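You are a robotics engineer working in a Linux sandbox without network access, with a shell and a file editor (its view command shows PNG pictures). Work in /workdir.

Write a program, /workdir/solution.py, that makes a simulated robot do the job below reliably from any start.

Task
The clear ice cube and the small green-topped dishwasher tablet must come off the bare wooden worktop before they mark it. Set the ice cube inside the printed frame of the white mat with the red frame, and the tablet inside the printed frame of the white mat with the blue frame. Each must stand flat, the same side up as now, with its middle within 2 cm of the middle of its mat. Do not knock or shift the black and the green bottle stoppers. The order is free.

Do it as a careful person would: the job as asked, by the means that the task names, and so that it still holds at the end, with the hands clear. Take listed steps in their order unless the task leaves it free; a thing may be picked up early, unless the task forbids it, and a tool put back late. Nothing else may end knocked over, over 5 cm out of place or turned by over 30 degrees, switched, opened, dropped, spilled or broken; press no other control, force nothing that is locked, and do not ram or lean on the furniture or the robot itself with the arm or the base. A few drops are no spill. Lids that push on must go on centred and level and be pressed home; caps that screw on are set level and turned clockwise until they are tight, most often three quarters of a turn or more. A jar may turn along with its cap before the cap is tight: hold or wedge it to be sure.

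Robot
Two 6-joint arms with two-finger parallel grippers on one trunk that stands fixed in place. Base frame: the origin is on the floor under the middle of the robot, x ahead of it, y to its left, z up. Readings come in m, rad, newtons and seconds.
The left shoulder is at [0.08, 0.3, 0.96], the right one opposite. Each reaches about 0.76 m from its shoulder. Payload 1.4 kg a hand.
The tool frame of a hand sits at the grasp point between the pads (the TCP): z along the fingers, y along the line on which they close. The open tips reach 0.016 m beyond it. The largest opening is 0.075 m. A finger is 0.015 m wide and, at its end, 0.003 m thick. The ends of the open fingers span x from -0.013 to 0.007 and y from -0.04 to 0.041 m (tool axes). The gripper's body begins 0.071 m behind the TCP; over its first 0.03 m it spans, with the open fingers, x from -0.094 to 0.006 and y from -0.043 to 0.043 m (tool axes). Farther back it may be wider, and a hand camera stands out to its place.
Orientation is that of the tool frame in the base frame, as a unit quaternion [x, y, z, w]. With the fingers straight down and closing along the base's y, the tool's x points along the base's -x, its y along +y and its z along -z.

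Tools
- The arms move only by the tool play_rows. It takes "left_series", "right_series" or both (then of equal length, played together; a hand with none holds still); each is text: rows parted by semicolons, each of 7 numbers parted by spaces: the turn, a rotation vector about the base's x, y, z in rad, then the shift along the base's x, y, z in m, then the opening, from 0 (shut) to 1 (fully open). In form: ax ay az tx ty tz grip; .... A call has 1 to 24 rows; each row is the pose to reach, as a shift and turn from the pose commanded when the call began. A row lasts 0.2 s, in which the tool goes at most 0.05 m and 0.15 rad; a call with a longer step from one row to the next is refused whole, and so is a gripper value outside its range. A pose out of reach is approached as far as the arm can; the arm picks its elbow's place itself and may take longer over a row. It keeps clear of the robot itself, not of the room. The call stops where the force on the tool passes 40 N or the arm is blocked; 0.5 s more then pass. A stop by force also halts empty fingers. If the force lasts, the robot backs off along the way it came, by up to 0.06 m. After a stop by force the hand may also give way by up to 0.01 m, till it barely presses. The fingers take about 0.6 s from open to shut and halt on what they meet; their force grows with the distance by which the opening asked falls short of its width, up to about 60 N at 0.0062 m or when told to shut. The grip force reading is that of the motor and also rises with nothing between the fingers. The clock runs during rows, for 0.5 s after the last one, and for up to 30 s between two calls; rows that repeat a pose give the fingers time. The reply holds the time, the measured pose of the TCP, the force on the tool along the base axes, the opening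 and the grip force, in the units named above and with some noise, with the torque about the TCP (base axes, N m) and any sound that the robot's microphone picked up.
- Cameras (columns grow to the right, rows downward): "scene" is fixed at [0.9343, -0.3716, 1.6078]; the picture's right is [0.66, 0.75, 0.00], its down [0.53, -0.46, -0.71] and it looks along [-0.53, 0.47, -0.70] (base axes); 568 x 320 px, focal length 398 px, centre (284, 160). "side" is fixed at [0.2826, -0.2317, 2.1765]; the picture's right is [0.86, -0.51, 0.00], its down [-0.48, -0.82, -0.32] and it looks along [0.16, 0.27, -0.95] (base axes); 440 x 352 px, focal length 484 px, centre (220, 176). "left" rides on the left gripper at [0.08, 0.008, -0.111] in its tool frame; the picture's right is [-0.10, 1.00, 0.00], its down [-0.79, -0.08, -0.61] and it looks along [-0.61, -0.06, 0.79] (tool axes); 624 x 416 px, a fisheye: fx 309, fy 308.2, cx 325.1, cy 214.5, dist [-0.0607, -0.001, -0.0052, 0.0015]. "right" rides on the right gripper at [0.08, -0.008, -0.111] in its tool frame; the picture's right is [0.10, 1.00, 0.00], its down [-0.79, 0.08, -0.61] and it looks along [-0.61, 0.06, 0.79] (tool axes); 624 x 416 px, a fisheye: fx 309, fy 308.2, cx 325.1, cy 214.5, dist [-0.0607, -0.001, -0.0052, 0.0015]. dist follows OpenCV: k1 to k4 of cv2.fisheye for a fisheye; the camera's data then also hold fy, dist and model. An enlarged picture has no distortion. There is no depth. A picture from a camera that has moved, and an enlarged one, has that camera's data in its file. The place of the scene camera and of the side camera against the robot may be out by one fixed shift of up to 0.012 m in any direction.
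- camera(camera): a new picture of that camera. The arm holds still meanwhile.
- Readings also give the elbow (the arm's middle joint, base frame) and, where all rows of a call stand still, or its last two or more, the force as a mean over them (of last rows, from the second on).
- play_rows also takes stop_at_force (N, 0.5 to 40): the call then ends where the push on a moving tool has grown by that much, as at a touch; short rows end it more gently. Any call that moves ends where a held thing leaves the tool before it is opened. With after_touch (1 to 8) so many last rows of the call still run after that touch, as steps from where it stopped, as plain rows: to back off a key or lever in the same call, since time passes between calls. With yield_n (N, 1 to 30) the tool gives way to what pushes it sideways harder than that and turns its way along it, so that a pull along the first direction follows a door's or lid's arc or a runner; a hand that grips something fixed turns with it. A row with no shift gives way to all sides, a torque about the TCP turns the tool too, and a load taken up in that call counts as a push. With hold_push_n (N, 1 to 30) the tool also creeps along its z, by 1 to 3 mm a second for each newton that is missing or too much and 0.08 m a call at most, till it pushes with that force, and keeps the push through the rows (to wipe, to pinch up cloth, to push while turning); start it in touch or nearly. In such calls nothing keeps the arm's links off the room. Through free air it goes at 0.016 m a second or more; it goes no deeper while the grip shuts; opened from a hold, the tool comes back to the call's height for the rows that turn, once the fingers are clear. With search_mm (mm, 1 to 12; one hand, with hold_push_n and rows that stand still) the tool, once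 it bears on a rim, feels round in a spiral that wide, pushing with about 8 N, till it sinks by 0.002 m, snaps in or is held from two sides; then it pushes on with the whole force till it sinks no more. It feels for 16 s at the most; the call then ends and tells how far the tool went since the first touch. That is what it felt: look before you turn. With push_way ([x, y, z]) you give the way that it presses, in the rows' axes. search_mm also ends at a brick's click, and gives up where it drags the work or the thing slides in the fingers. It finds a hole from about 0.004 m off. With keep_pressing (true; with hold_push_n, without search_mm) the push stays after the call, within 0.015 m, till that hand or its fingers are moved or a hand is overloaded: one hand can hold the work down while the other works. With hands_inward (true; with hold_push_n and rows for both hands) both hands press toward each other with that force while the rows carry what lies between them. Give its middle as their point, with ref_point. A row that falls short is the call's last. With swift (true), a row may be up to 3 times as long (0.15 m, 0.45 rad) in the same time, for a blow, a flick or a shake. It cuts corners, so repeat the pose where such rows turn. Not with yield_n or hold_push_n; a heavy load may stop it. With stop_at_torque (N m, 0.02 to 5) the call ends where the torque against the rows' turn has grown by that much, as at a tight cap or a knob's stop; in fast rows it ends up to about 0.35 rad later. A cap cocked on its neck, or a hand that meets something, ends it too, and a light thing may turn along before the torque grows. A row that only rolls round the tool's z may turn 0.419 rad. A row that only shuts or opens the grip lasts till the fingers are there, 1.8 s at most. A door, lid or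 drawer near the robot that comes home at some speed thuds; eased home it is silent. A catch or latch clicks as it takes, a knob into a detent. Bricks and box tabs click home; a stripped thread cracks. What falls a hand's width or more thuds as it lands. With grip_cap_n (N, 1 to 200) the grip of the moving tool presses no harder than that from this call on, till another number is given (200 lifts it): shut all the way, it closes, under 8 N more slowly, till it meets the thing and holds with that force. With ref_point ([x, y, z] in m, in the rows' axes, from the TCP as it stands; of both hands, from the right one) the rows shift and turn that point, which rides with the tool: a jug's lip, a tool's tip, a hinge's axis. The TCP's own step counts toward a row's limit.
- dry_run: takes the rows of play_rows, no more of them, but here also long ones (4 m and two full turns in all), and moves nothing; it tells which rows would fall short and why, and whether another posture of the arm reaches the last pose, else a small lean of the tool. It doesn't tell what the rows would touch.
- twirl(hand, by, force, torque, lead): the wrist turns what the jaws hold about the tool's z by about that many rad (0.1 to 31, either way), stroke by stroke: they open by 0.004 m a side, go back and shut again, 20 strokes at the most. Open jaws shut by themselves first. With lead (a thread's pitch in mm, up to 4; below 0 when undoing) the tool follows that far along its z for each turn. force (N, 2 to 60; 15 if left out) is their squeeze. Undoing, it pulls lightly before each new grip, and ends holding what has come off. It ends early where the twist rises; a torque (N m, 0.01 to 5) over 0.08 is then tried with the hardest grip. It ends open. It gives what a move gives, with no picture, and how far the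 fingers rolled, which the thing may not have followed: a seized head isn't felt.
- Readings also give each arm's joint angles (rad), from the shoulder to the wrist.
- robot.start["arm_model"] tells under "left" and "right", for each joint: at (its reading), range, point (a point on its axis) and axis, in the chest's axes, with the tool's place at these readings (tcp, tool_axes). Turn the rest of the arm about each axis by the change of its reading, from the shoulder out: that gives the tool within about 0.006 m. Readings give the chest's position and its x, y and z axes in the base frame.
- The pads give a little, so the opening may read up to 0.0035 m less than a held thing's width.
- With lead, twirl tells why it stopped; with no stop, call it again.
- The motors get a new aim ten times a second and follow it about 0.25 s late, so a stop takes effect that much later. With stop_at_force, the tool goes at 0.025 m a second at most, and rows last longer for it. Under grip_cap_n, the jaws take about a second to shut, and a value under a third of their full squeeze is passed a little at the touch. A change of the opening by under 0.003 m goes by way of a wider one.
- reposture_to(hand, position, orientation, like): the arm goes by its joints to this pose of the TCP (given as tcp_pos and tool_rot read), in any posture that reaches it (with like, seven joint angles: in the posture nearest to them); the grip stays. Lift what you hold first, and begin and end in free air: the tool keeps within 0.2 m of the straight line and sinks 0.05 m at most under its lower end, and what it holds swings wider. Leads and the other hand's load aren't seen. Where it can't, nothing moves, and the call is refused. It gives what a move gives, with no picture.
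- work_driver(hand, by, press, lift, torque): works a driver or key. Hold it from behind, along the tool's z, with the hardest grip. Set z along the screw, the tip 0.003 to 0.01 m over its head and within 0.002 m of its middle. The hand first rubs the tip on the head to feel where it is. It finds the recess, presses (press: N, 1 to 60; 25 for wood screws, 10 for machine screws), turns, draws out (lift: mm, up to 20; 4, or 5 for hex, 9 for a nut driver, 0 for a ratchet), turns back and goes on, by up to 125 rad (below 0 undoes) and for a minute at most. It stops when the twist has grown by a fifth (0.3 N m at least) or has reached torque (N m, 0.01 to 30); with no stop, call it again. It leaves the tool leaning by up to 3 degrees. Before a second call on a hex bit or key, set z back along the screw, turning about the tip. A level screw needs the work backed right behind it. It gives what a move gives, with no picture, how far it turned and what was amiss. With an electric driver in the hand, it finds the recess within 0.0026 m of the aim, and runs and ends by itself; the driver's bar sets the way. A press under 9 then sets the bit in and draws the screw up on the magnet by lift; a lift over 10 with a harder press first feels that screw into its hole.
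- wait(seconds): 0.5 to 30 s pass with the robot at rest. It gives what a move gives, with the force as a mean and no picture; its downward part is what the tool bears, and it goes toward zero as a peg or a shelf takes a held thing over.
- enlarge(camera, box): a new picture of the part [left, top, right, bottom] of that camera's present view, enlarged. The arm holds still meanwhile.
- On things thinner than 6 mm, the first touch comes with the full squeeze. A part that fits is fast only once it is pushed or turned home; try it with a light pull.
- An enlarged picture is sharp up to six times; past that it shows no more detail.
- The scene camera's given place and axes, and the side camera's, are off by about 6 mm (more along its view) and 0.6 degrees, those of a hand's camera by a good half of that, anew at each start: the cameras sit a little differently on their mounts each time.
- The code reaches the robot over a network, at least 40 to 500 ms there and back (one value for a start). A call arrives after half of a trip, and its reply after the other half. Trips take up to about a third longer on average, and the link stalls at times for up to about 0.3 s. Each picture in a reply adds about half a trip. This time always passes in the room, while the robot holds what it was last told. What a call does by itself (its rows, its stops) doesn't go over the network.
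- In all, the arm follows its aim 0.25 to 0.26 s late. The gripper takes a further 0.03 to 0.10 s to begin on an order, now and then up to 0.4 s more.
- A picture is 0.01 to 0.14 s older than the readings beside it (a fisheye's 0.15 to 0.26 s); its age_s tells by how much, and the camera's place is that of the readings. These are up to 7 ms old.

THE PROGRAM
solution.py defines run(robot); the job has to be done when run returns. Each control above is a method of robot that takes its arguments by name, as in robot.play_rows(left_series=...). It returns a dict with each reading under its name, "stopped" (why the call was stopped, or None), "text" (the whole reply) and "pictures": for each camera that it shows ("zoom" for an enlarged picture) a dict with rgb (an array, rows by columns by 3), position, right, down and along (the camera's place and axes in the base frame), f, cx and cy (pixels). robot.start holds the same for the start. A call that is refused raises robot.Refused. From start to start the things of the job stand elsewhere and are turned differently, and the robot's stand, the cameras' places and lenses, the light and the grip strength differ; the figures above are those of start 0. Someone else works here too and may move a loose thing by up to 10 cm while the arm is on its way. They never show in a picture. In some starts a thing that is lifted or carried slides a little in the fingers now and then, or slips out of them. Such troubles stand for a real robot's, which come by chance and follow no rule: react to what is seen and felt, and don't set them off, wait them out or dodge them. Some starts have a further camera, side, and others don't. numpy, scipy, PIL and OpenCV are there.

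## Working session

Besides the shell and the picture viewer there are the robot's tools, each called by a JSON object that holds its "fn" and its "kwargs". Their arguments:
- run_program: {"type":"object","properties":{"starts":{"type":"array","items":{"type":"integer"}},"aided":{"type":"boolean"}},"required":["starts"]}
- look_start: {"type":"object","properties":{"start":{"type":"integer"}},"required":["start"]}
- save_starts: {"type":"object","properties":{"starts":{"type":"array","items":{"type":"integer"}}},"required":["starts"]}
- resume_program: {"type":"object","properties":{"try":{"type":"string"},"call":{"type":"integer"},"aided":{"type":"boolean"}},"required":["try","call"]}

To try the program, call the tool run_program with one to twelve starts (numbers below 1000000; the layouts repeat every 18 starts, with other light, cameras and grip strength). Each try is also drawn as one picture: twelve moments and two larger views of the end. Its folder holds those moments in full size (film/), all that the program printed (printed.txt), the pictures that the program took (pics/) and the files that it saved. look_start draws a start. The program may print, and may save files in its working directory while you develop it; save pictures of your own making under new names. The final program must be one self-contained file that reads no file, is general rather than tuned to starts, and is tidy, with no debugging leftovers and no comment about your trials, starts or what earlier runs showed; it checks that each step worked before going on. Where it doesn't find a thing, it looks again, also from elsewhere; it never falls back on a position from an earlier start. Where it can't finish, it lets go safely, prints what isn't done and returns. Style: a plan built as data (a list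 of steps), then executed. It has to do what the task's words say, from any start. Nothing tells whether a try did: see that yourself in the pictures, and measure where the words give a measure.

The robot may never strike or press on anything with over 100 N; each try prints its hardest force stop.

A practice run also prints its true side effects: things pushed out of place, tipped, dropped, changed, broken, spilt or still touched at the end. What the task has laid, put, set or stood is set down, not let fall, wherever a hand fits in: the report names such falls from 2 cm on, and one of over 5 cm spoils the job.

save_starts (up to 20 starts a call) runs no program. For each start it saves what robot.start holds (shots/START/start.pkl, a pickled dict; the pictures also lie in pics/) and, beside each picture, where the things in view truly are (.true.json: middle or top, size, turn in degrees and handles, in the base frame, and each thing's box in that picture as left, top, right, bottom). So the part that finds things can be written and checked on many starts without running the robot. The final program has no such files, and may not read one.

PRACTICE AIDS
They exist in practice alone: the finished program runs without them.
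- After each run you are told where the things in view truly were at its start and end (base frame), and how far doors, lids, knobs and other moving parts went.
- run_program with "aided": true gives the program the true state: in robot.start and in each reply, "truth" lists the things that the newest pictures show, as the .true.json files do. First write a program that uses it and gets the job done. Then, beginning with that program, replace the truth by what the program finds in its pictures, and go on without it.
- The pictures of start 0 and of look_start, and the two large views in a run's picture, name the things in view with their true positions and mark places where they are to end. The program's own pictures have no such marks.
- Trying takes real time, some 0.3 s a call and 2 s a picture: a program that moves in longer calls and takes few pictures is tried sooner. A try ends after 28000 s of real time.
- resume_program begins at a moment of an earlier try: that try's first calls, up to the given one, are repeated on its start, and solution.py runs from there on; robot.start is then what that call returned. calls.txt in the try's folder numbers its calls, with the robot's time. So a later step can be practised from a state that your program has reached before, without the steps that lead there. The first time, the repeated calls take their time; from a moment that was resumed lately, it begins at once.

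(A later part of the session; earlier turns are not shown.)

```bash
cd /workdir && ls && wc -l src/*.py && cat build.sh && cat src/a_head.py src/b_view.py src/c_outline.py
```

```text
__pycache__
build.sh
data.py
herr.pkl
layouts.pkl
lib.py
look.py
mont.py
pics
rec.pkl
runs
shots
sol.py
solution.py
src
start0
summ.py
t_col.py
t_det.py
t_fing.py
t_fixed.py
t_herr.py
t_lay.py
t_mats.py
t_plan.py
t_rec.py
t_show.py
t_spot.py
t_v.py
v
   76 src/a_head.py
   90 src/b_view.py
  206 src/c_outline.py
  117 src/d_belief.py
  182 src/e_arm.py
  128 src/f_eyes.py
  184 src/g_plan.py
  186 src/h_job.py
   68 src/z_dev.py
 1237 total
#!/bin/bash
cd /workdir; cat src/[a-y]_*.py > sol.py
if [ "$1" = dev ]; then cat sol.py src/z_dev.py > solution.py; elif [ "$1" = final ]; then cp sol.py solution.py; fi
"""Set the ice cube on the red-framed mat and the dishwasher tablet on the blue-framed mat."""
from collections import namedtuple
from functools import cached_property
from itertools import chain, product

import cv2
import numpy as np
from scipy.ndimage import maximum_filter
from scipy.spatial.transform import Rotation

UP = np.array([0.0, 0.0, 1.0])
DEG = np.pi / 180
WORKTOP_Z = 0.91
WORKTOP_MIDDLE, NEAREST_WORKTOP = np.array([0.6, 0.0]), 0.28

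# Half sizes, height and yaw symmetry; the pixels per metre needed to find it; the outline scores that
# confirm it where it is expected and that settle a search for it.
Kind = namedtuple("Kind", "half height period resolution fair sure")
ICE, TABLET = "ice cube", "tablet"
RED_MAT, BLUE_MAT = "red-framed mat", "blue-framed mat"
GREEN_STOPPER, BLACK_STOPPER = "green stopper", "black stopper"
KINDS = {
    TABLET: Kind((0.019, 0.0135), 0.016, 180 * DEG, 600, 0.65, 0.78),
    GREEN_STOPPER: Kind((0.016, 0.016), 0.035, 0.0, 600, 0.52, 0.68),
    RED_MAT: Kind((0.047, 0.047), 0.002, 90 * DEG, 200, 0.42, 0.68),
    BLUE_MAT: Kind((0.047, 0.047), 0.002, 90 * DEG, 200, 0.42, 0.68),
    BLACK_STOPPER: Kind((0.016, 0.016), 0.035, 0.0, 600, 0.45, 0.62),
    ICE: Kind((0.016, 0.016), 0.032, 90 * DEG, 1000, 0.50, 0.76),
}
MATS = (RED_MAT, BLUE_MAT)
STOPPERS = (GREEN_STOPPER, BLACK_STOPPER)
MAT_OF = {ICE: RED_MAT, TABLET: BLUE_MAT}
FRAME_INNER, FRAME_OUTER = 0.0365, 0.0411
ICE_ROUNDING = 0.003
MAT_THICKNESS = KINDS[RED_MAT].height


class Setback(Exception):
    """A step did not work out, so the rest of the plan has to be made anew."""


def unit(vectors):
    return vectors / (np.linalg.norm(vectors, axis=-1, keepdims=True) + 1e-12)


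def turn(vector):
    return Rotation.from_rotvec(vector).as_matrix()


def wrap(angle, period=2 * np.pi):
    return (angle + period / 2) % period - period / 2


def towards(heading):
    return np.stack([np.cos(heading), np.sin(heading), np.zeros_like(heading)], -1)


def on_worktop(place, height=0.0):
    place = np.asarray(place, float)[..., :2]
    return np.concatenate([place, np.full(place.shape[:-1] + (1,), WORKTOP_Z + height)], -1)


def apart(a, b):
    return float(np.hypot(a[0] - b[0], a[1] - b[1]))


def size_of(name):
    return float(np.hypot(*KINDS[name].half)) if KINDS[name].period else KINDS[name].half[0]


def grid(*axes):
    return np.stack(np.meshgrid(*axes, indexing="ij"), -1)


def blur(image, sigma):
    return cv2.GaussianBlur(image, (0, 0), sigma)


# ---------------------------------------------------------------- pictures

class View:
    """A picture with the place and the lens of its camera."""

    def __init__(self, picture, camera):
        self.camera = camera
        self.rgb = np.asarray(picture["rgb"], np.float32)
        self.eye = np.array(picture["position"], float)
        self.axes = Rotation.from_matrix([picture[k] for k in ("right", "down", "along")]).as_matrix()
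        self.focal = np.array([picture["f"], picture.get("fy", picture["f"])], float)
        self.centre = np.array([picture["cx"], picture["cy"]], float)
        self.fisheye = picture["dist"] if picture.get("model") == "fisheye" else None
        self.size = np.array(self.rgb.shape[1::-1])
        self.hidden = np.zeros(self.rgb.shape[:2], np.uint8)
        self.given_eye, self.given_axes = self.eye, self.axes
        self.pivot, self.frame = self.eye, self.axes.T

    def lens(self, local):
        """Pixels of points given in the camera's axes."""
        if self.fisheye is None:
            scale = 1 / np.maximum(local[..., 2], 1e-4)
        else:
            radius = np.hypot(local[..., 0], local[..., 1]) + 1e-12
            angle = np.arctan2(radius, local[..., 2])
            bend = np.polyval([*self.fisheye[::-1], 1.0], np.minimum(angle, 1.3) ** 2)
            scale = angle * bend / radius
        return self.centre + self.focal * local[..., :2] * scale[..., None]

    def project(self, points):
        return self.lens((points - self.eye) @ self.axes.T)

    @staticmethod
    def sample(image, pixels):
        flat = np.float32(pixels).reshape(-1, 2) - np.float32(0.5)
        width = int(np.sqrt(len(flat))) + 1
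        rows = np.pad(flat, ((0, width * width - len(flat)), (0, 0))).reshape(width, width, 2)
        values = cv2.remap(image, rows, None, cv2.INTER_LINEAR, borderMode=cv2.BORDER_REPLICATE)
        return values.ravel()[:len(flat)].reshape(pixels.shape[:-1])

    def shows(self, pixels):
        inside = ((pixels > 3) & (pixels < self.size - 3)).all(-1)
        if self.fisheye is not None:
            inside &= np.linalg.norm((pixels - self.centre) / self.focal, axis=-1) < 0.98
        cell = np.clip(pixels, 0, self.size - 1).astype(int)
        return inside & (self.hidden[cell[..., 1], cell[..., 0]] == 0)

    def hide(self, points):
        """Marks what lies behind the solid spanned by these points as not seen."""
        pixels = np.clip(self.project(points), -4000, 4000)
        cv2.fillConvexPoly(self.hidden, cv2.convexHull(np.int32(pixels)), 1)

    def pixels_per_metre(self, points):
        return self.focal[0] / np.linalg.norm(points - self.eye, axis=-1)

    @cached_property
    def light(self):
        return np.log(self.rgb @ np.float32([0.35, 0.45, 0.2]) + 12)

    @cached_property
    def dark(self):
        return -np.log(self.rgb[..., 0] + 12)

    @cached_property
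    def green(self):
        red, green = self.rgb[..., 0], self.rgb[..., 1]
        return (green - red) / (green + red + 24)

    @cached_property
    def blue(self):
        red, blue = self.rgb[..., 0], self.rgb[..., 2]
        return (blue - red) / (blue + red + 24)

    @cached_property
    def lines(self):
        """Structure tensor of the finest detail, which the wood lacks and the edges of the ice have."""
        fine = blur(self.light, 0.7) - blur(self.light, 1.8)
        across, down = (cv2.Sobel(fine, cv2.CV_32F, *order, scale=1 / 8) for order in ((1, 0), (0, 1)))
        return [blur(product, 1.0) for product in (across * across, across * down, down * down)]

    @cached_property
    def detail(self):
        return 0.5 * np.log(self.lines[0] + self.lines[2] + np.float32(1e-3 ** 2))

    def line_strength(self, pixels, normals):
        xx, xy, yy = (self.sample(part, pixels) for part in self.lines)
        x, y = normals[..., 0], normals[..., 1]
        return 0.5 * np.log(np.maximum(xx * x * x + 2 * xy * x * y + yy * y * y, 0) + 1e-3 ** 2)


# ---------------------------------------------------------------- outlines of the things

# Points on an edge, with its direction, the way out of the thing, and the picture channel that drops by
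# about `contrast` from `gap` inside the edge to `gap` outside it.
Edges = namedtuple("Edges", "points tangents outward channel contrast gap")


def box_corners(half, low, high):
    return grid([-half[0], half[0]], [-half[1], half[1]], [low, high]).reshape(-1, 3)


def drum_corners(radius, low, high):
    angles = np.arange(12) * np.pi / 6
    return np.array([[radius * np.cos(a), radius * np.sin(a), z] for a in angles for z in (low, high)])


def flatten(points, eye, middle):
    ray = unit(middle - eye)
    side = unit(np.cross(ray, np.eye(3)[np.argmin(np.abs(ray))]))
    offsets = points - eye
    return np.float32(np.c_[offsets @ side, offsets @ np.cross(ray, side)] / (offsets @ ray)[:, None])


def silhouette(corners, eye, rounding, spacing):
    """Points, tangents and outward normals on the outline of a rounded convex solid as seen from the eye."""
    middle = corners.mean(0)
    first = corners[cv2.convexHull(flatten(corners, eye, middle), returnPoints=False).ravel()]
    sides = np.roll(first, -1, 0) - first
    outward = unit(np.cross(first - eye, sides))
    outward *= np.sign(np.sum(outward * (first - middle), -1, keepdims=True))
    seen_length = np.linalg.norm(np.cross(sides, unit(first - eye)), axis=-1)
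    counts = np.round(seen_length / spacing).astype(int)
    index = np.repeat(np.arange(len(first)), counts)
    along = np.concatenate([(np.arange(n) + 0.75) / (n + 0.5) for n in counts])[:, None]
    return first[index] + along * sides[index] + rounding * outward[index], unit(sides)[index], outward[index]


def square(half, reach, count, height):
    """Points, tangents and outward normals on the sides of a level square, up to `reach` from their middles."""
    outward = np.repeat([towards(k * np.pi / 2) for k in range(4)], count, 0)
    tangents = np.cross(UP, outward)
    along = np.tile(np.linspace(-reach, reach, count), 4)[:, None]
    return half * outward + along * tangents + height * UP, tangents, outward


def stopper_outline(eye):
    solids = drum_corners(0.0148, 0.001, 0.0115), drum_corners(0.0078, 0.012, 0.034)
    parts = []
    for own, other in (solids, solids[::-1]):
        edge = silhouette(own, eye, 0.001, 0.004)
        cover = cv2.convexHull(flatten(other, eye, other.mean(0)))
        beside = flatten(edge[0] + 0.002 * edge[2], eye, other.mean(0))
        free = [cv2.pointPolygonTest(cover, tuple(map(float, p)), False) < 0 for p in beside]
        parts.append([array[free] for array in edge])
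    return [np.concatenate(pair) for pair in zip(*parts)]


def outline(name, pose, eye):
    """The edges that a thing standing at pose (x, y, yaw) shows to the eye."""
    axes, foot = turn(pose[2] * UP), on_worktop(pose)
    eye = (eye - foot) @ axes
    half, height = np.array(KINDS[name].half), KINDS[name].height
    if name in MATS:
        inner = square(FRAME_INNER, 0.028, 6, height)
        outer = square(FRAME_OUTER, 0.028, 6, height)
        frame = [np.concatenate(pair) for pair in zip(inner, (outer[0], outer[1], -outer[2]))]
        edges = [Edges(*frame, "light", 0.2, 0.0023),
                 Edges(*silhouette(box_corners(half, 0.0005, height), eye, 0, 0.012), "light", 0.4, 0.003)]
    elif name == TABLET:
        green_layer = box_corners(half - 0.0015, 0.0115, height - 0.0015)
        edges = [Edges(*silhouette(green_layer, eye, 0.0015, 0.004), "green", 0.12, 0.003)]
    elif name == GREEN_STOPPER:
        edges = [Edges(*stopper_outline(eye), "green", 0.15, 0.003)]
    elif name == BLACK_STOPPER:
        edges = [Edges(*stopper_outline(eye), "dark", 0.4, 0.003)]
    else:
        core = box_corners(half - ICE_ROUNDING, ICE_ROUNDING, height - ICE_ROUNDING)
        edges = [Edges(*silhouette(core, eye, ICE_ROUNDING - 0.0003, 0.003), "lines", 0.8, 0.0025)]
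    return [e._replace(points=e.points @ axes.T + foot, tangents=e.tangents @ axes.T, outward=e.outward @ axes.T)
            for e in edges]


def in_picture(view, edges):
    """Pixels and unit normals of the edge points, and their gap in pixels."""
    pixels = view.project(edges.points)
    tangents = unit(view.project(edges.points + 1e-4 * edges.tangents) - pixels)
    normals = tangents[:, ::-1] * [1, -1]
    gaps = np.sum((view.project(edges.points + edges.gap * edges.outward) - pixels) * normals, -1)
    return pixels, normals * np.sign(gaps)[:, None], np.abs(gaps)


def edge_response(view, edges, pixels, normals, gaps):
    """How strongly the picture shows the edges at these pixels; 1 is a clear edge."""
    if edges.channel == "lines":
        step = np.clip(gaps, 4.0, 9.0)[..., None] * normals
        outside = np.maximum(view.line_strength(pixels + step, normals), view.line_strength(pixels + 1.6 * step, normals))
        return (view.line_strength(pixels, normals) - outside) / edges.contrast
    step = np.maximum(gaps, 0.9)[..., None] * normals
    channel = getattr(view, edges.channel)
    return (view.sample(channel, pixels - step) - view.sample(channel, pixels + step)) / edges.contrast


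def match(view, all_edges, shifts, slack, needed):
    """Share of an outline that the picture confirms, for each of the shifts.

    Slack widens the edges; where less than the needed share of them is in view, the rest counts as missing.
    """
    total, seen, count = 0.0, 0.0, 0
    for edges in all_edges:
        _, normals, gaps = in_picture(view, edges)
        pixels = view.project(edges.points + shifts[:, None])
        shown = view.shows(pixels)
        response = np.tanh(edge_response(view, edges, pixels, normals, slack * gaps))
        total, seen, count = total + (response * shown).sum(-1), seen + shown.sum(-1), count + len(gaps)
    return total / np.maximum(seen, needed * count + 1e-9)


def best_pose(view, name, guess, radius, step, yaws, slack=1.0, needed=0.85):
    """The best matching pose on a grid round the guess, and its score."""
    steps = np.arange(-radius, radius + 1e-9, step)
    shifts = grid(steps, steps, [0.0]).reshape(-1, 3)
    best = -1.0, np.array(guess)
    for yaw in yaws if KINDS[name].period else [0.0]:
        pose = np.array([guess[0], guess[1], yaw])
        scores = match(view, outline(name, pose, view.eye), shifts, slack, needed)
        if scores.max() > best[0]:
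            best = scores.max(), pose + shifts[scores.argmax()]
    return best


def polish(view, name, pose):
    return best_pose(view, name, pose, 0.0024, 0.0006, pose[2] + np.arange(-6, 7, 2) * DEG, slack=0.5)


def circle(count):
    return towards(np.arange(count) * 2 * np.pi / count)[:, :2]


def rings(view, name, places, radii):
    """Pixels on rings of these radii round the middle of a small thing at each of the places."""
    middles = on_worktop(places, KINDS[name].height * (0.85 if name == TABLET else 0.45))
    offsets = np.multiply.outer(radii, circle(12)) * view.pixels_per_metre(middles)[..., None, None, None]
    return view.project(middles)[..., None, None, :] + offsets


def blob_map(view, name, cells, cell):
    """A cheap measure, over a grid on the worktop, of where a thing may be."""
    points = on_worktop(cells, KINDS[name].height / 2)
    shown = view.shows(view.project(points))
    if name in MATS:
        light = view.sample(view.light, view.project(points))
        ink = np.minimum(cv2.morphologyEx(light, cv2.MORPH_BLACKHAT, np.ones((7, 7))), 0.4) * shown
        paper = cv2.morphologyEx(light, cv2.MORPH_CLOSE, np.ones((7, 7)))
        ink *= np.clip((paper - blur(light, 0.08 / cell) + 0.1) / 0.3, 0, 1)
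        radius = np.linalg.norm(grid(*[np.arange(-28, 29) * cell] * 2), axis=-1)
        return cv2.filter2D(ink, -1, np.float32((radius > 0.037) & (radius < 0.05)))
    channel = view.detail if name == ICE else view.dark if name == BLACK_STOPPER else view.green
    smooth = blur(channel, 0.002 * np.median(view.pixels_per_metre(points[shown])))
    radii = [0.011, 0.015, 0.019, 0.033] if name == ICE else [0.007, 0.033]
    samples = view.sample(smooth, rings(view, name, cells, radii))
    inside, around = np.sort(samples[..., :-1, :].max(-2), -1), np.sort(samples[..., -1, :], -1)
    return (inside[..., :6].mean(-1) - around[..., 5:9].mean(-1)) * shown


def looks_right(view, name, pose):
    """Colour checks that tell things of a like outline apart."""
    if name in MATS:
        frame, paper = (view.project(square(half, 0.026, 6, 0.002)[0] @ turn(pose[2] * UP).T + on_worktop(pose))
                        for half in ((FRAME_INNER + FRAME_OUTER) / 2, 0.031))
        tints = (view.sample(view.blue, frame) - view.sample(view.blue, paper))[view.shows(frame)]
        return len(tints) > 0 and np.mean(tints) * (1 if name == BLUE_MAT else -1) > 0.02
    pixels = rings(view, name, pose, [0.004, 0.008, 0.029, 0.034])
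    colours = np.stack([view.sample(channel, pixels) for channel in (view.light, view.green, view.blue)], -1)
    around = colours[2:][view.shows(pixels[2:])]
    if len(around) < 12 or not view.shows(pixels[:2]).all():
        return False
    wood = np.median(around, 0)
    plain = np.mean((np.abs(around - wood) < [0.45, 0.06, 0.09]).all(-1))
    clear = np.mean((np.abs(colours[:2] - wood) < [0.45, 0.06, 0.09]).all(-1))
    lighter, greener, _ = np.median(colours[:2], (0, 1)) - wood
    on_wood = plain > 0.6 and -0.33 < wood[1] < -0.02 and -0.5 < wood[2] < -0.04
    return on_wood and {ICE: abs(lighter) < 0.3 and clear > 0.7,
                        TABLET: lighter > -0.25 and greener > 0.1,
                        GREEN_STOPPER: lighter < 0.25 and greener > 0.17,
                        BLACK_STOPPER: lighter + 0.9 < 9 * greener < 1.6 and lighter < -0.15}[name]


def search(view, name, middle, radius, tries=3):
    """Matches of a thing within a circle on the worktop as (score, pose), the best first."""
    cell = 0.002 if name in MATS else 0.004
    steps = np.arange(-radius - 0.05, radius + 0.05, cell)
    cells = grid(middle[0] + steps, middle[1] + steps)
    shown = view.shows(view.project(on_worktop(cells)))
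    if shown.sum() < 100:
        return []
    cells = cells[np.ix_(shown.any(1), shown.any(0))]
    blobs = blob_map(view, name, cells, cell)
    peaks = (blobs == maximum_filter(blobs, round(0.028 / cell))) & (blobs > 0)
    peaks &= np.linalg.norm(cells - middle[:2], axis=-1) < radius
    places = cells[peaks][np.argsort(-blobs[peaks])[:30]]
    places = places[:2 * tries] if name in MATS else [p for p in places if looks_right(view, name, p)][:tries]
    yaws = np.arange(0, KINDS[name].period - 1e-6, 7.5 * DEG)
    found = [polish(view, name, best_pose(view, name, place, 0.012, 0.002, yaws)[1]) for place in places]
    return sorted((entry for entry in found if looks_right(view, name, entry[1])), key=lambda entry: -entry[0])
```

```bash
cd /workdir && cat src/d_belief.py src/e_arm.py
```

```text
# ---------------------------------------------------------------- what is known

class Belief:
    """The things' poses and the cameras' errors (shift and turn), with their joint uncertainty."""

    def __init__(self):
        self.slots, self.mean, self.spread = {}, np.zeros(0), np.zeros((0, 0))
        self.known = set()

    def __getitem__(self, key):
        return self.mean[self.slots[key]].copy()

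    def reset(self, key, value, sigmas):
        if key not in self.slots:
            self.slots[key] = slice(len(self.mean), len(self.mean) + len(value))
            self.mean, self.spread = np.pad(self.mean, (0, len(value))), np.pad(self.spread, (0, len(value)))
        slot = self.slots[key]
        self.mean[slot] = value
        self.spread[slot, :] = self.spread[:, slot] = 0
        self.loosen(key, sigmas)

    def loosen(self, key, sigmas):
        self.spread[self.slots[key], self.slots[key]] += np.diag(np.square(sigmas))

    def place(self, name, pose, sigma):
        self.reset(name, pose, [sigma, sigma, 8 * DEG])
        self.known.add(name)

    def aim(self, view):
        """Puts the view's camera where it is believed to be."""
        error = self[view.camera]
        spin = turn(view.frame @ error[3:])
        view.eye = view.pivot + view.frame @ error[:3] + spin @ (view.given_eye - view.pivot)
        view.axes = view.given_axes @ spin.T

    def slopes(self, view, name, points, directions):
        """How far a thing's points go along these directions in the picture for each change of the belief."""
        nudged = view.project(points[:, None] + 1e-4 * np.eye(3)) - view.project(points)[:, None]
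        pull = np.sum(nudged * directions[:, None], -1) / 1e-4
        rows = np.zeros((len(points), len(self.mean)))
        rows[:, self.slots[name]] = np.c_[pull[:, :2], np.cross(points - on_worktop(self[name]), pull)[:, 2]]
        rows[:, self.slots[view.camera]] = -np.c_[pull @ view.frame, np.cross(points - view.pivot, pull) @ view.frame]
        return rows

    def doubt(self, view, name):
        """Standard error, on the worktop, of the place where the view is expected to show a thing."""
        rows = self.slopes(view, name, np.array([on_worktop(self[name])] * 2), np.eye(2))
        rows = np.linalg.solve(rows[:, self.slots[name]][:, :2], rows)
        return np.sqrt(np.linalg.eigvalsh(rows @ self.spread @ rows.T)[-1])

    def edge_misses(self, view, name, reach):
        """Slopes, misses in pixels and weights of a thing's edge points against the edges nearby."""
        parts = []
        scale = view.pixels_per_metre(on_worktop(self[name]))
        sigma = np.hypot(0.5, (0.0009 if name == ICE else 0.0004) * scale)
        offsets = np.linspace(-1, 1, 25) * max(reach * scale, 1.5)
        for edges in outline(name, self[name], view.eye):
            pixels, normals, gaps = in_picture(view, edges)
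            narrow = np.broadcast_to(gaps if name == ICE else np.minimum(gaps, 1.2), (len(offsets), len(gaps)))
            response = edge_response(view, edges, pixels + offsets[:, None, None] * normals, normals, narrow)
            misses = offsets[response.argmax(0)]
            usable = view.shows(pixels) & (response.max(0) > 0.3)
            weights = usable * 8 / len(gaps) / (sigma ** 2 + (misses * 0.001 / reach) ** 2)
            parts.append((self.slopes(view, name, edges.points, normals), misses, weights))
        return [np.concatenate(part) for part in zip(*parts)]

    def fuse(self, view, name, seen, least_score):
        """Takes in a thing's outline, which the view shows near the pose `seen`, if it fits well enough."""
        def marks(pose):
            return np.repeat(on_worktop(pose[:2] + 0.012 * towards(pose[2] + np.array([0, np.pi]))[:, :2]), 2, 0)

        prior, information = self.mean.copy(), np.linalg.inv(self.spread)
        directions, goal = np.tile(np.eye(2), (2, 1)), view.project(marks(seen))
        for reach in (None, None, None, 0.003, 0.002, 0.0012, 0.0012):
            if reach:
                rows, misses, weights = self.edge_misses(view, name, reach)
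            else:
                points = marks(self[name])
                rows, weights = self.slopes(view, name, points, directions), np.ones(4)
                misses = np.sum((goal - view.project(points)) * directions, -1)
            hessian = information + rows.T @ (rows * weights[:, None])
            self.mean += np.linalg.solve(hessian, rows.T @ (weights * misses) - information @ (self.mean - prior))
            self.aim(view)
        score = match(view, outline(name, self[name], view.eye), np.zeros((1, 3)), 0.6, 0.45)[0]
        surprise = (self.mean - prior) @ information @ (self.mean - prior)
        fits = score >= least_score and surprise < 40
        if fits:
            self.spread = np.linalg.inv(hessian)
        else:
            self.mean = prior
            self.aim(view)
        return fits

    def in_view(self, view, name):
        """Whether the view shows enough of a thing's expected place to tell if it is there."""
        pose = self[name]
        middle = on_worktop(pose, KINDS[name].height / 2)
        slope = (view.eye[2] - WORKTOP_Z) / np.linalg.norm(view.eye - middle)
        if slope < (0.25 if name in MATS else 0.14) or view.pixels_per_metre(middle) < KINDS[name].resolution:
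            return False
        points = np.concatenate([edges.points for edges in outline(name, pose, view.eye)])
        return view.shows(view.project(points)).mean() > (0.45 if name in MATS else 0.7)

    def mat_under(self, name):
        return next((mat for mat in MATS if mat != name and mat in self.known and apart(self[mat], self[name]) < 0.07), None)

    def track(self, view, name):
        """Looks for a thing where it is expected, and takes in what is seen of it."""
        pose, radius = self[name], np.clip(3 * self.doubt(view, name), 0.006, 0.054)
        yaw_steps = np.ceil(np.sqrt(np.diag(self.spread)[self.slots[name]][2]) / (3 * DEG)) + 1
        yaws = pose[2] + 5 * DEG * np.arange(-yaw_steps, yaw_steps + 1)
        score, seen = best_pose(view, name, pose, radius, 0.002 if radius > 0.015 else 0.001, yaws, needed=0.45)
        plausible = looks_right(view, name, seen) or (name not in MATS and self.mat_under(name))
        least_score = KINDS[name].fair if plausible else np.inf if name in MATS else KINDS[name].sure
        return score > least_score / 2 and self.fuse(view, name, seen, least_score)


# ---------------------------------------------------------------- the arms

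Pose = namedtuple("Pose", "tcp frame")
FULL_OPENING = 0.075
ERROR_PIVOT = np.array([0.0, 0.0, -0.12])
# A finger's far and near edges as the hand's camera sees them, in tool axes with y counted from its pad.
FINGER_BACK = np.array([(-0.004, 0, 0.014), (-0.014, 0, 0.002), (-0.025, 0, -0.013), (-0.034, 0, -0.032)])
FINGER_FRONT = np.array([(0.0065, 0.0022, 0.015), (0.0065, 0.0077, -0.012), (0.0065, 0.0155, -0.032),
                         (0.0065, 0.0225, -0.050)])
GRIPPER_BODY = grid([-0.094, 0.009], [-0.064, 0.064], [-0.1, -0.056]).reshape(-1, 3)
HAND_CAMERA, HAND_CAMERA_RADIUS = np.array([0.08, 0.0, -0.111]), 0.018


def tool_frame(heading, lean):
    """Axes of a hand whose fingers close level and lean out from straight down towards the heading."""
    heading, lean = np.broadcast_arrays(heading, lean)
    out, cos, sin = towards(heading), np.cos(lean)[..., None], np.sin(lean)[..., None]
    return np.stack([-cos * out - sin * UP, np.cross(UP, out), sin * out - cos * UP], -1)


def heading_of(frame):
    return np.arctan2(-frame[..., 0, 1], frame[..., 1, 1])


def in_base(pose, points):
    return pose.tcp[..., None, :] + points @ np.swapaxes(pose.frame, -1, -2)


def along_line(corners, count):
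    shares = (np.arange(count)[:, None] + 0.5) / count
    return np.concatenate([a + shares * (b - a) for a, b in zip(corners, corners[1:])])


def on_fingers(points, opening):
    """The points of one finger on both fingers."""
    return [(points + [0, opening / 2, 0]) * [1, side, 1] for side in (1, -1)]


def finger_edges(opening):
    parts = []
    for corners, outward in ((FINGER_BACK, -1), (FINGER_FRONT, 1)):
        for line, side in zip(on_fingers(corners, opening), (1, -1)):
            tangents = np.repeat(unit(np.diff(line, axis=0)), 5, 0)
            parts.append((along_line(line, 5), tangents, np.tile([0.0, side * outward, 0.0], (len(tangents), 1))))
    return Edges(*[np.concatenate(part) for part in zip(*parts)], "dark", 0.6, 0.0008)


class Arm:
    """One arm with its hand camera. Poses are true ones: the believed error of the readings is allowed for."""

    def __init__(self, robot, side, belief):
        self.robot, self.side, self.belief = robot, side, belief
        self.readings = robot.start
        self.opening = self.width
        self.load = None
        belief.reset(side, np.zeros(6), [0.004, 0.004, 0.003, 2.5 * DEG, 3 * DEG, 2 * DEG])

        view, pose = View(robot.start["pictures"][side], side), self.read_pose
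        self.camera_place, self.camera_axes = (view.eye - pose.tcp) @ pose.frame, view.axes @ pose.frame
        self.mount_error, self.mount_score = np.zeros(3), 0.45

        model = robot.start["arm_model"][side]
        chest = np.array(robot.start["chest position"])
        joints, roll_axis = np.array(model["point"]) + chest, np.array(model["axis"][6])
        wrist = joints[6] + roll_axis * ((joints[5] - joints[6]) @ roll_axis)
        self.base, self.shoulder = joints[0], (apart(joints[0], joints[1]), joints[1][2])
        self.links = np.linalg.norm(np.diff([joints[1], joints[3], joints[4], wrist], axis=0), axis=-1)
        self.wrist = np.array(model["tool_axes"]) @ (wrist - chest - model["tcp"])

    @property
    def read_pose(self):
        frame = Rotation.from_quat(self.readings[f"{self.side}_tool_rot"]).as_matrix()
        return Pose(np.array(self.readings[f"{self.side}_tcp_pos"]), frame)

    @property
    def width(self):
        return self.readings[f"{self.side}_gripper_width"]

    @property
    def error(self):
        """Shift and turn, in tool axes, from the pose that is read to the true one."""
        error = self.belief[self.side]
        spin = turn(error[3:])
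        return error[:3] + ERROR_PIVOT - spin @ ERROR_PIVOT, spin

    @property
    def pose(self):
        (tcp, frame), (shift, spin) = self.read_pose, self.error
        return Pose(tcp + frame @ shift, frame @ spin)

    def as_read(self, pose):
        shift, spin = self.error
        frame = pose.frame @ spin.T
        return Pose(pose.tcp - frame @ shift, frame)

    def bearing(self, places):
        offset = np.asarray(places)[..., :2] - self.base[:2]
        return np.arctan2(offset[..., 1], offset[..., 0])

    def spare_reach(self, pose):
        """How much farther the arm could stretch at this pose; below zero where it can't take the pose."""
        tcp, frame = self.as_read(pose)
        upper, fore, hand = self.links
        wrist, fingers = tcp + frame @ self.wrist, frame[..., 2]
        out = towards(self.bearing(wrist))
        pitch = np.arctan2(np.sum(fingers * out, -1), -fingers[..., 2])
        far = np.sum((wrist - self.base) * out, -1) - self.shoulder[0] - hand * np.sin(pitch)
        high = wrist[..., 2] + hand * np.cos(pitch) - self.shoulder[1]
        span = np.hypot(far, high)
        slope = np.arctan2(high, far) - np.arccos(np.clip((span ** 2 + fore ** 2 - upper ** 2) / (2 * span * fore), -1, 1))
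        allowed = (np.abs(slope + np.pi / 2 - pitch) < 1.72) & (span > 0.14)
        return np.where(allowed, upper + fore - span, -1.0)

    def play(self, rows, **options):
        """Plays rows of (turn, shift) from the pose now commanded."""
        before, grip = self.read_pose, np.clip(self.opening / FULL_OPENING, 0, 1)
        series = "; ".join(" ".join(f"{value:.5f}" for value in (*row, grip)) for row in rows)
        self.readings = self.robot.play_rows(**{f"{self.side}_series": series}, **options)
        travel = np.linalg.norm(self.read_pose.tcp - before.tcp)
        self.belief.loosen(self.side, [0.0004 + 0.004 * travel, 0.0008 + 0.012 * travel, 0.0004 + 0.004 * travel]
                           + [(0.08 + 1.2 * travel) * DEG] * 3)
        if self.readings["stopped"] and "short" not in self.readings["stopped"]:
            raise Setback(f"the {self.side} arm was stopped: {self.readings['stopped']}")

    def way_to(self, pose):
        now, goal = self.read_pose, self.as_read(pose)
        return np.r_[Rotation.from_matrix(goal.frame @ now.frame.T).as_rotvec(), goal.tcp - now.tcp]

    def move(self, pose, pace=0.03):
        """Goes straight to the pose, easing in and out, by about `pace` a row."""
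        way = self.way_to(pose)
        count = int(np.ceil(max(np.linalg.norm(way[:3]) / 0.085, np.linalg.norm(way[3:]) / pace, 0.5)))
        shares = np.r_[0, 0.5 - 0.5 * np.cos(np.pi * np.arange(1, count + 1) / count), 1]
        for first in range(0, count + 1, 24):
            self.play(np.outer(shares[first + 1:first + 25] - shares[first], way))

    def settle(self, pose, tolerance, pace=0.012, tries=4):
        """Goes to the pose, and makes up for what the soft joints leave short. Returns the miss."""
        for _ in range(tries):
            way = self.way_to(pose)
            if np.linalg.norm(way[3:]) < tolerance and np.linalg.norm(way[:3]) < 2.5 * DEG:
                break
            self.move(pose, pace)
        return np.linalg.norm(self.way_to(pose)[3:])

    def set_opening(self, opening, **options):
        self.opening = opening
        self.play(np.zeros((4, 6)), **options)

    def view(self, picture):
        """A picture of the hand's camera, with the gripper and its load masked out."""
        view = View(picture, self.side)
        frame = view.axes.T @ self.camera_axes
        pose = Pose(view.eye - frame @ self.camera_place, frame)
        if view.fisheye is not None and self.load is None and self.mount_score < 0.7:
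            self.check_mount(view, pose)
        view.eye = view.given_eye = view.eye + frame @ self.mount_error
        view.pivot, view.frame = pose.tcp + frame @ ERROR_PIVOT, frame
        for finger in on_fingers(np.stack([FINGER_BACK, FINGER_FRONT], 1), self.width):
            for part in np.r_[finger[:-1], finger[1:]].reshape(2, -1, 2, 3).swapaxes(0, 1):
                view.hide(in_base(pose, (part.reshape(-1, 1, 3) + box_corners((0.002, 0.002), -0.002, 0.002)).reshape(-1, 3)))
        view.hide(in_base(pose, GRIPPER_BODY))
        if self.load is not None:
            view.hide(in_base(pose, self.load.corners))
        self.belief.aim(view)
        return view

    def check_mount(self, view, pose):
        """Finds how the camera sits on its mount from where it shows the fingers."""
        edges = finger_edges(self.width)
        edges = edges._replace(points=in_base(pose, edges.points), tangents=edges.tangents @ pose.frame.T,
                               outward=edges.outward @ pose.frame.T)
        best = np.zeros(3)
        for step, slack in ((0.0012, 1.6), (0.0002, 0.6)):
            steps = np.arange(-8, 9) * step
            errors = best + grid(steps, steps, 1.6 * steps).reshape(-1, 3) @ view.axes
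            scores = match(view, [edges], -errors, slack, 0.85)
            best = errors[scores.argmax()]
        if scores.max() > self.mount_score:
            self.mount_error, self.mount_score = best @ pose.frame, scores.max()
```

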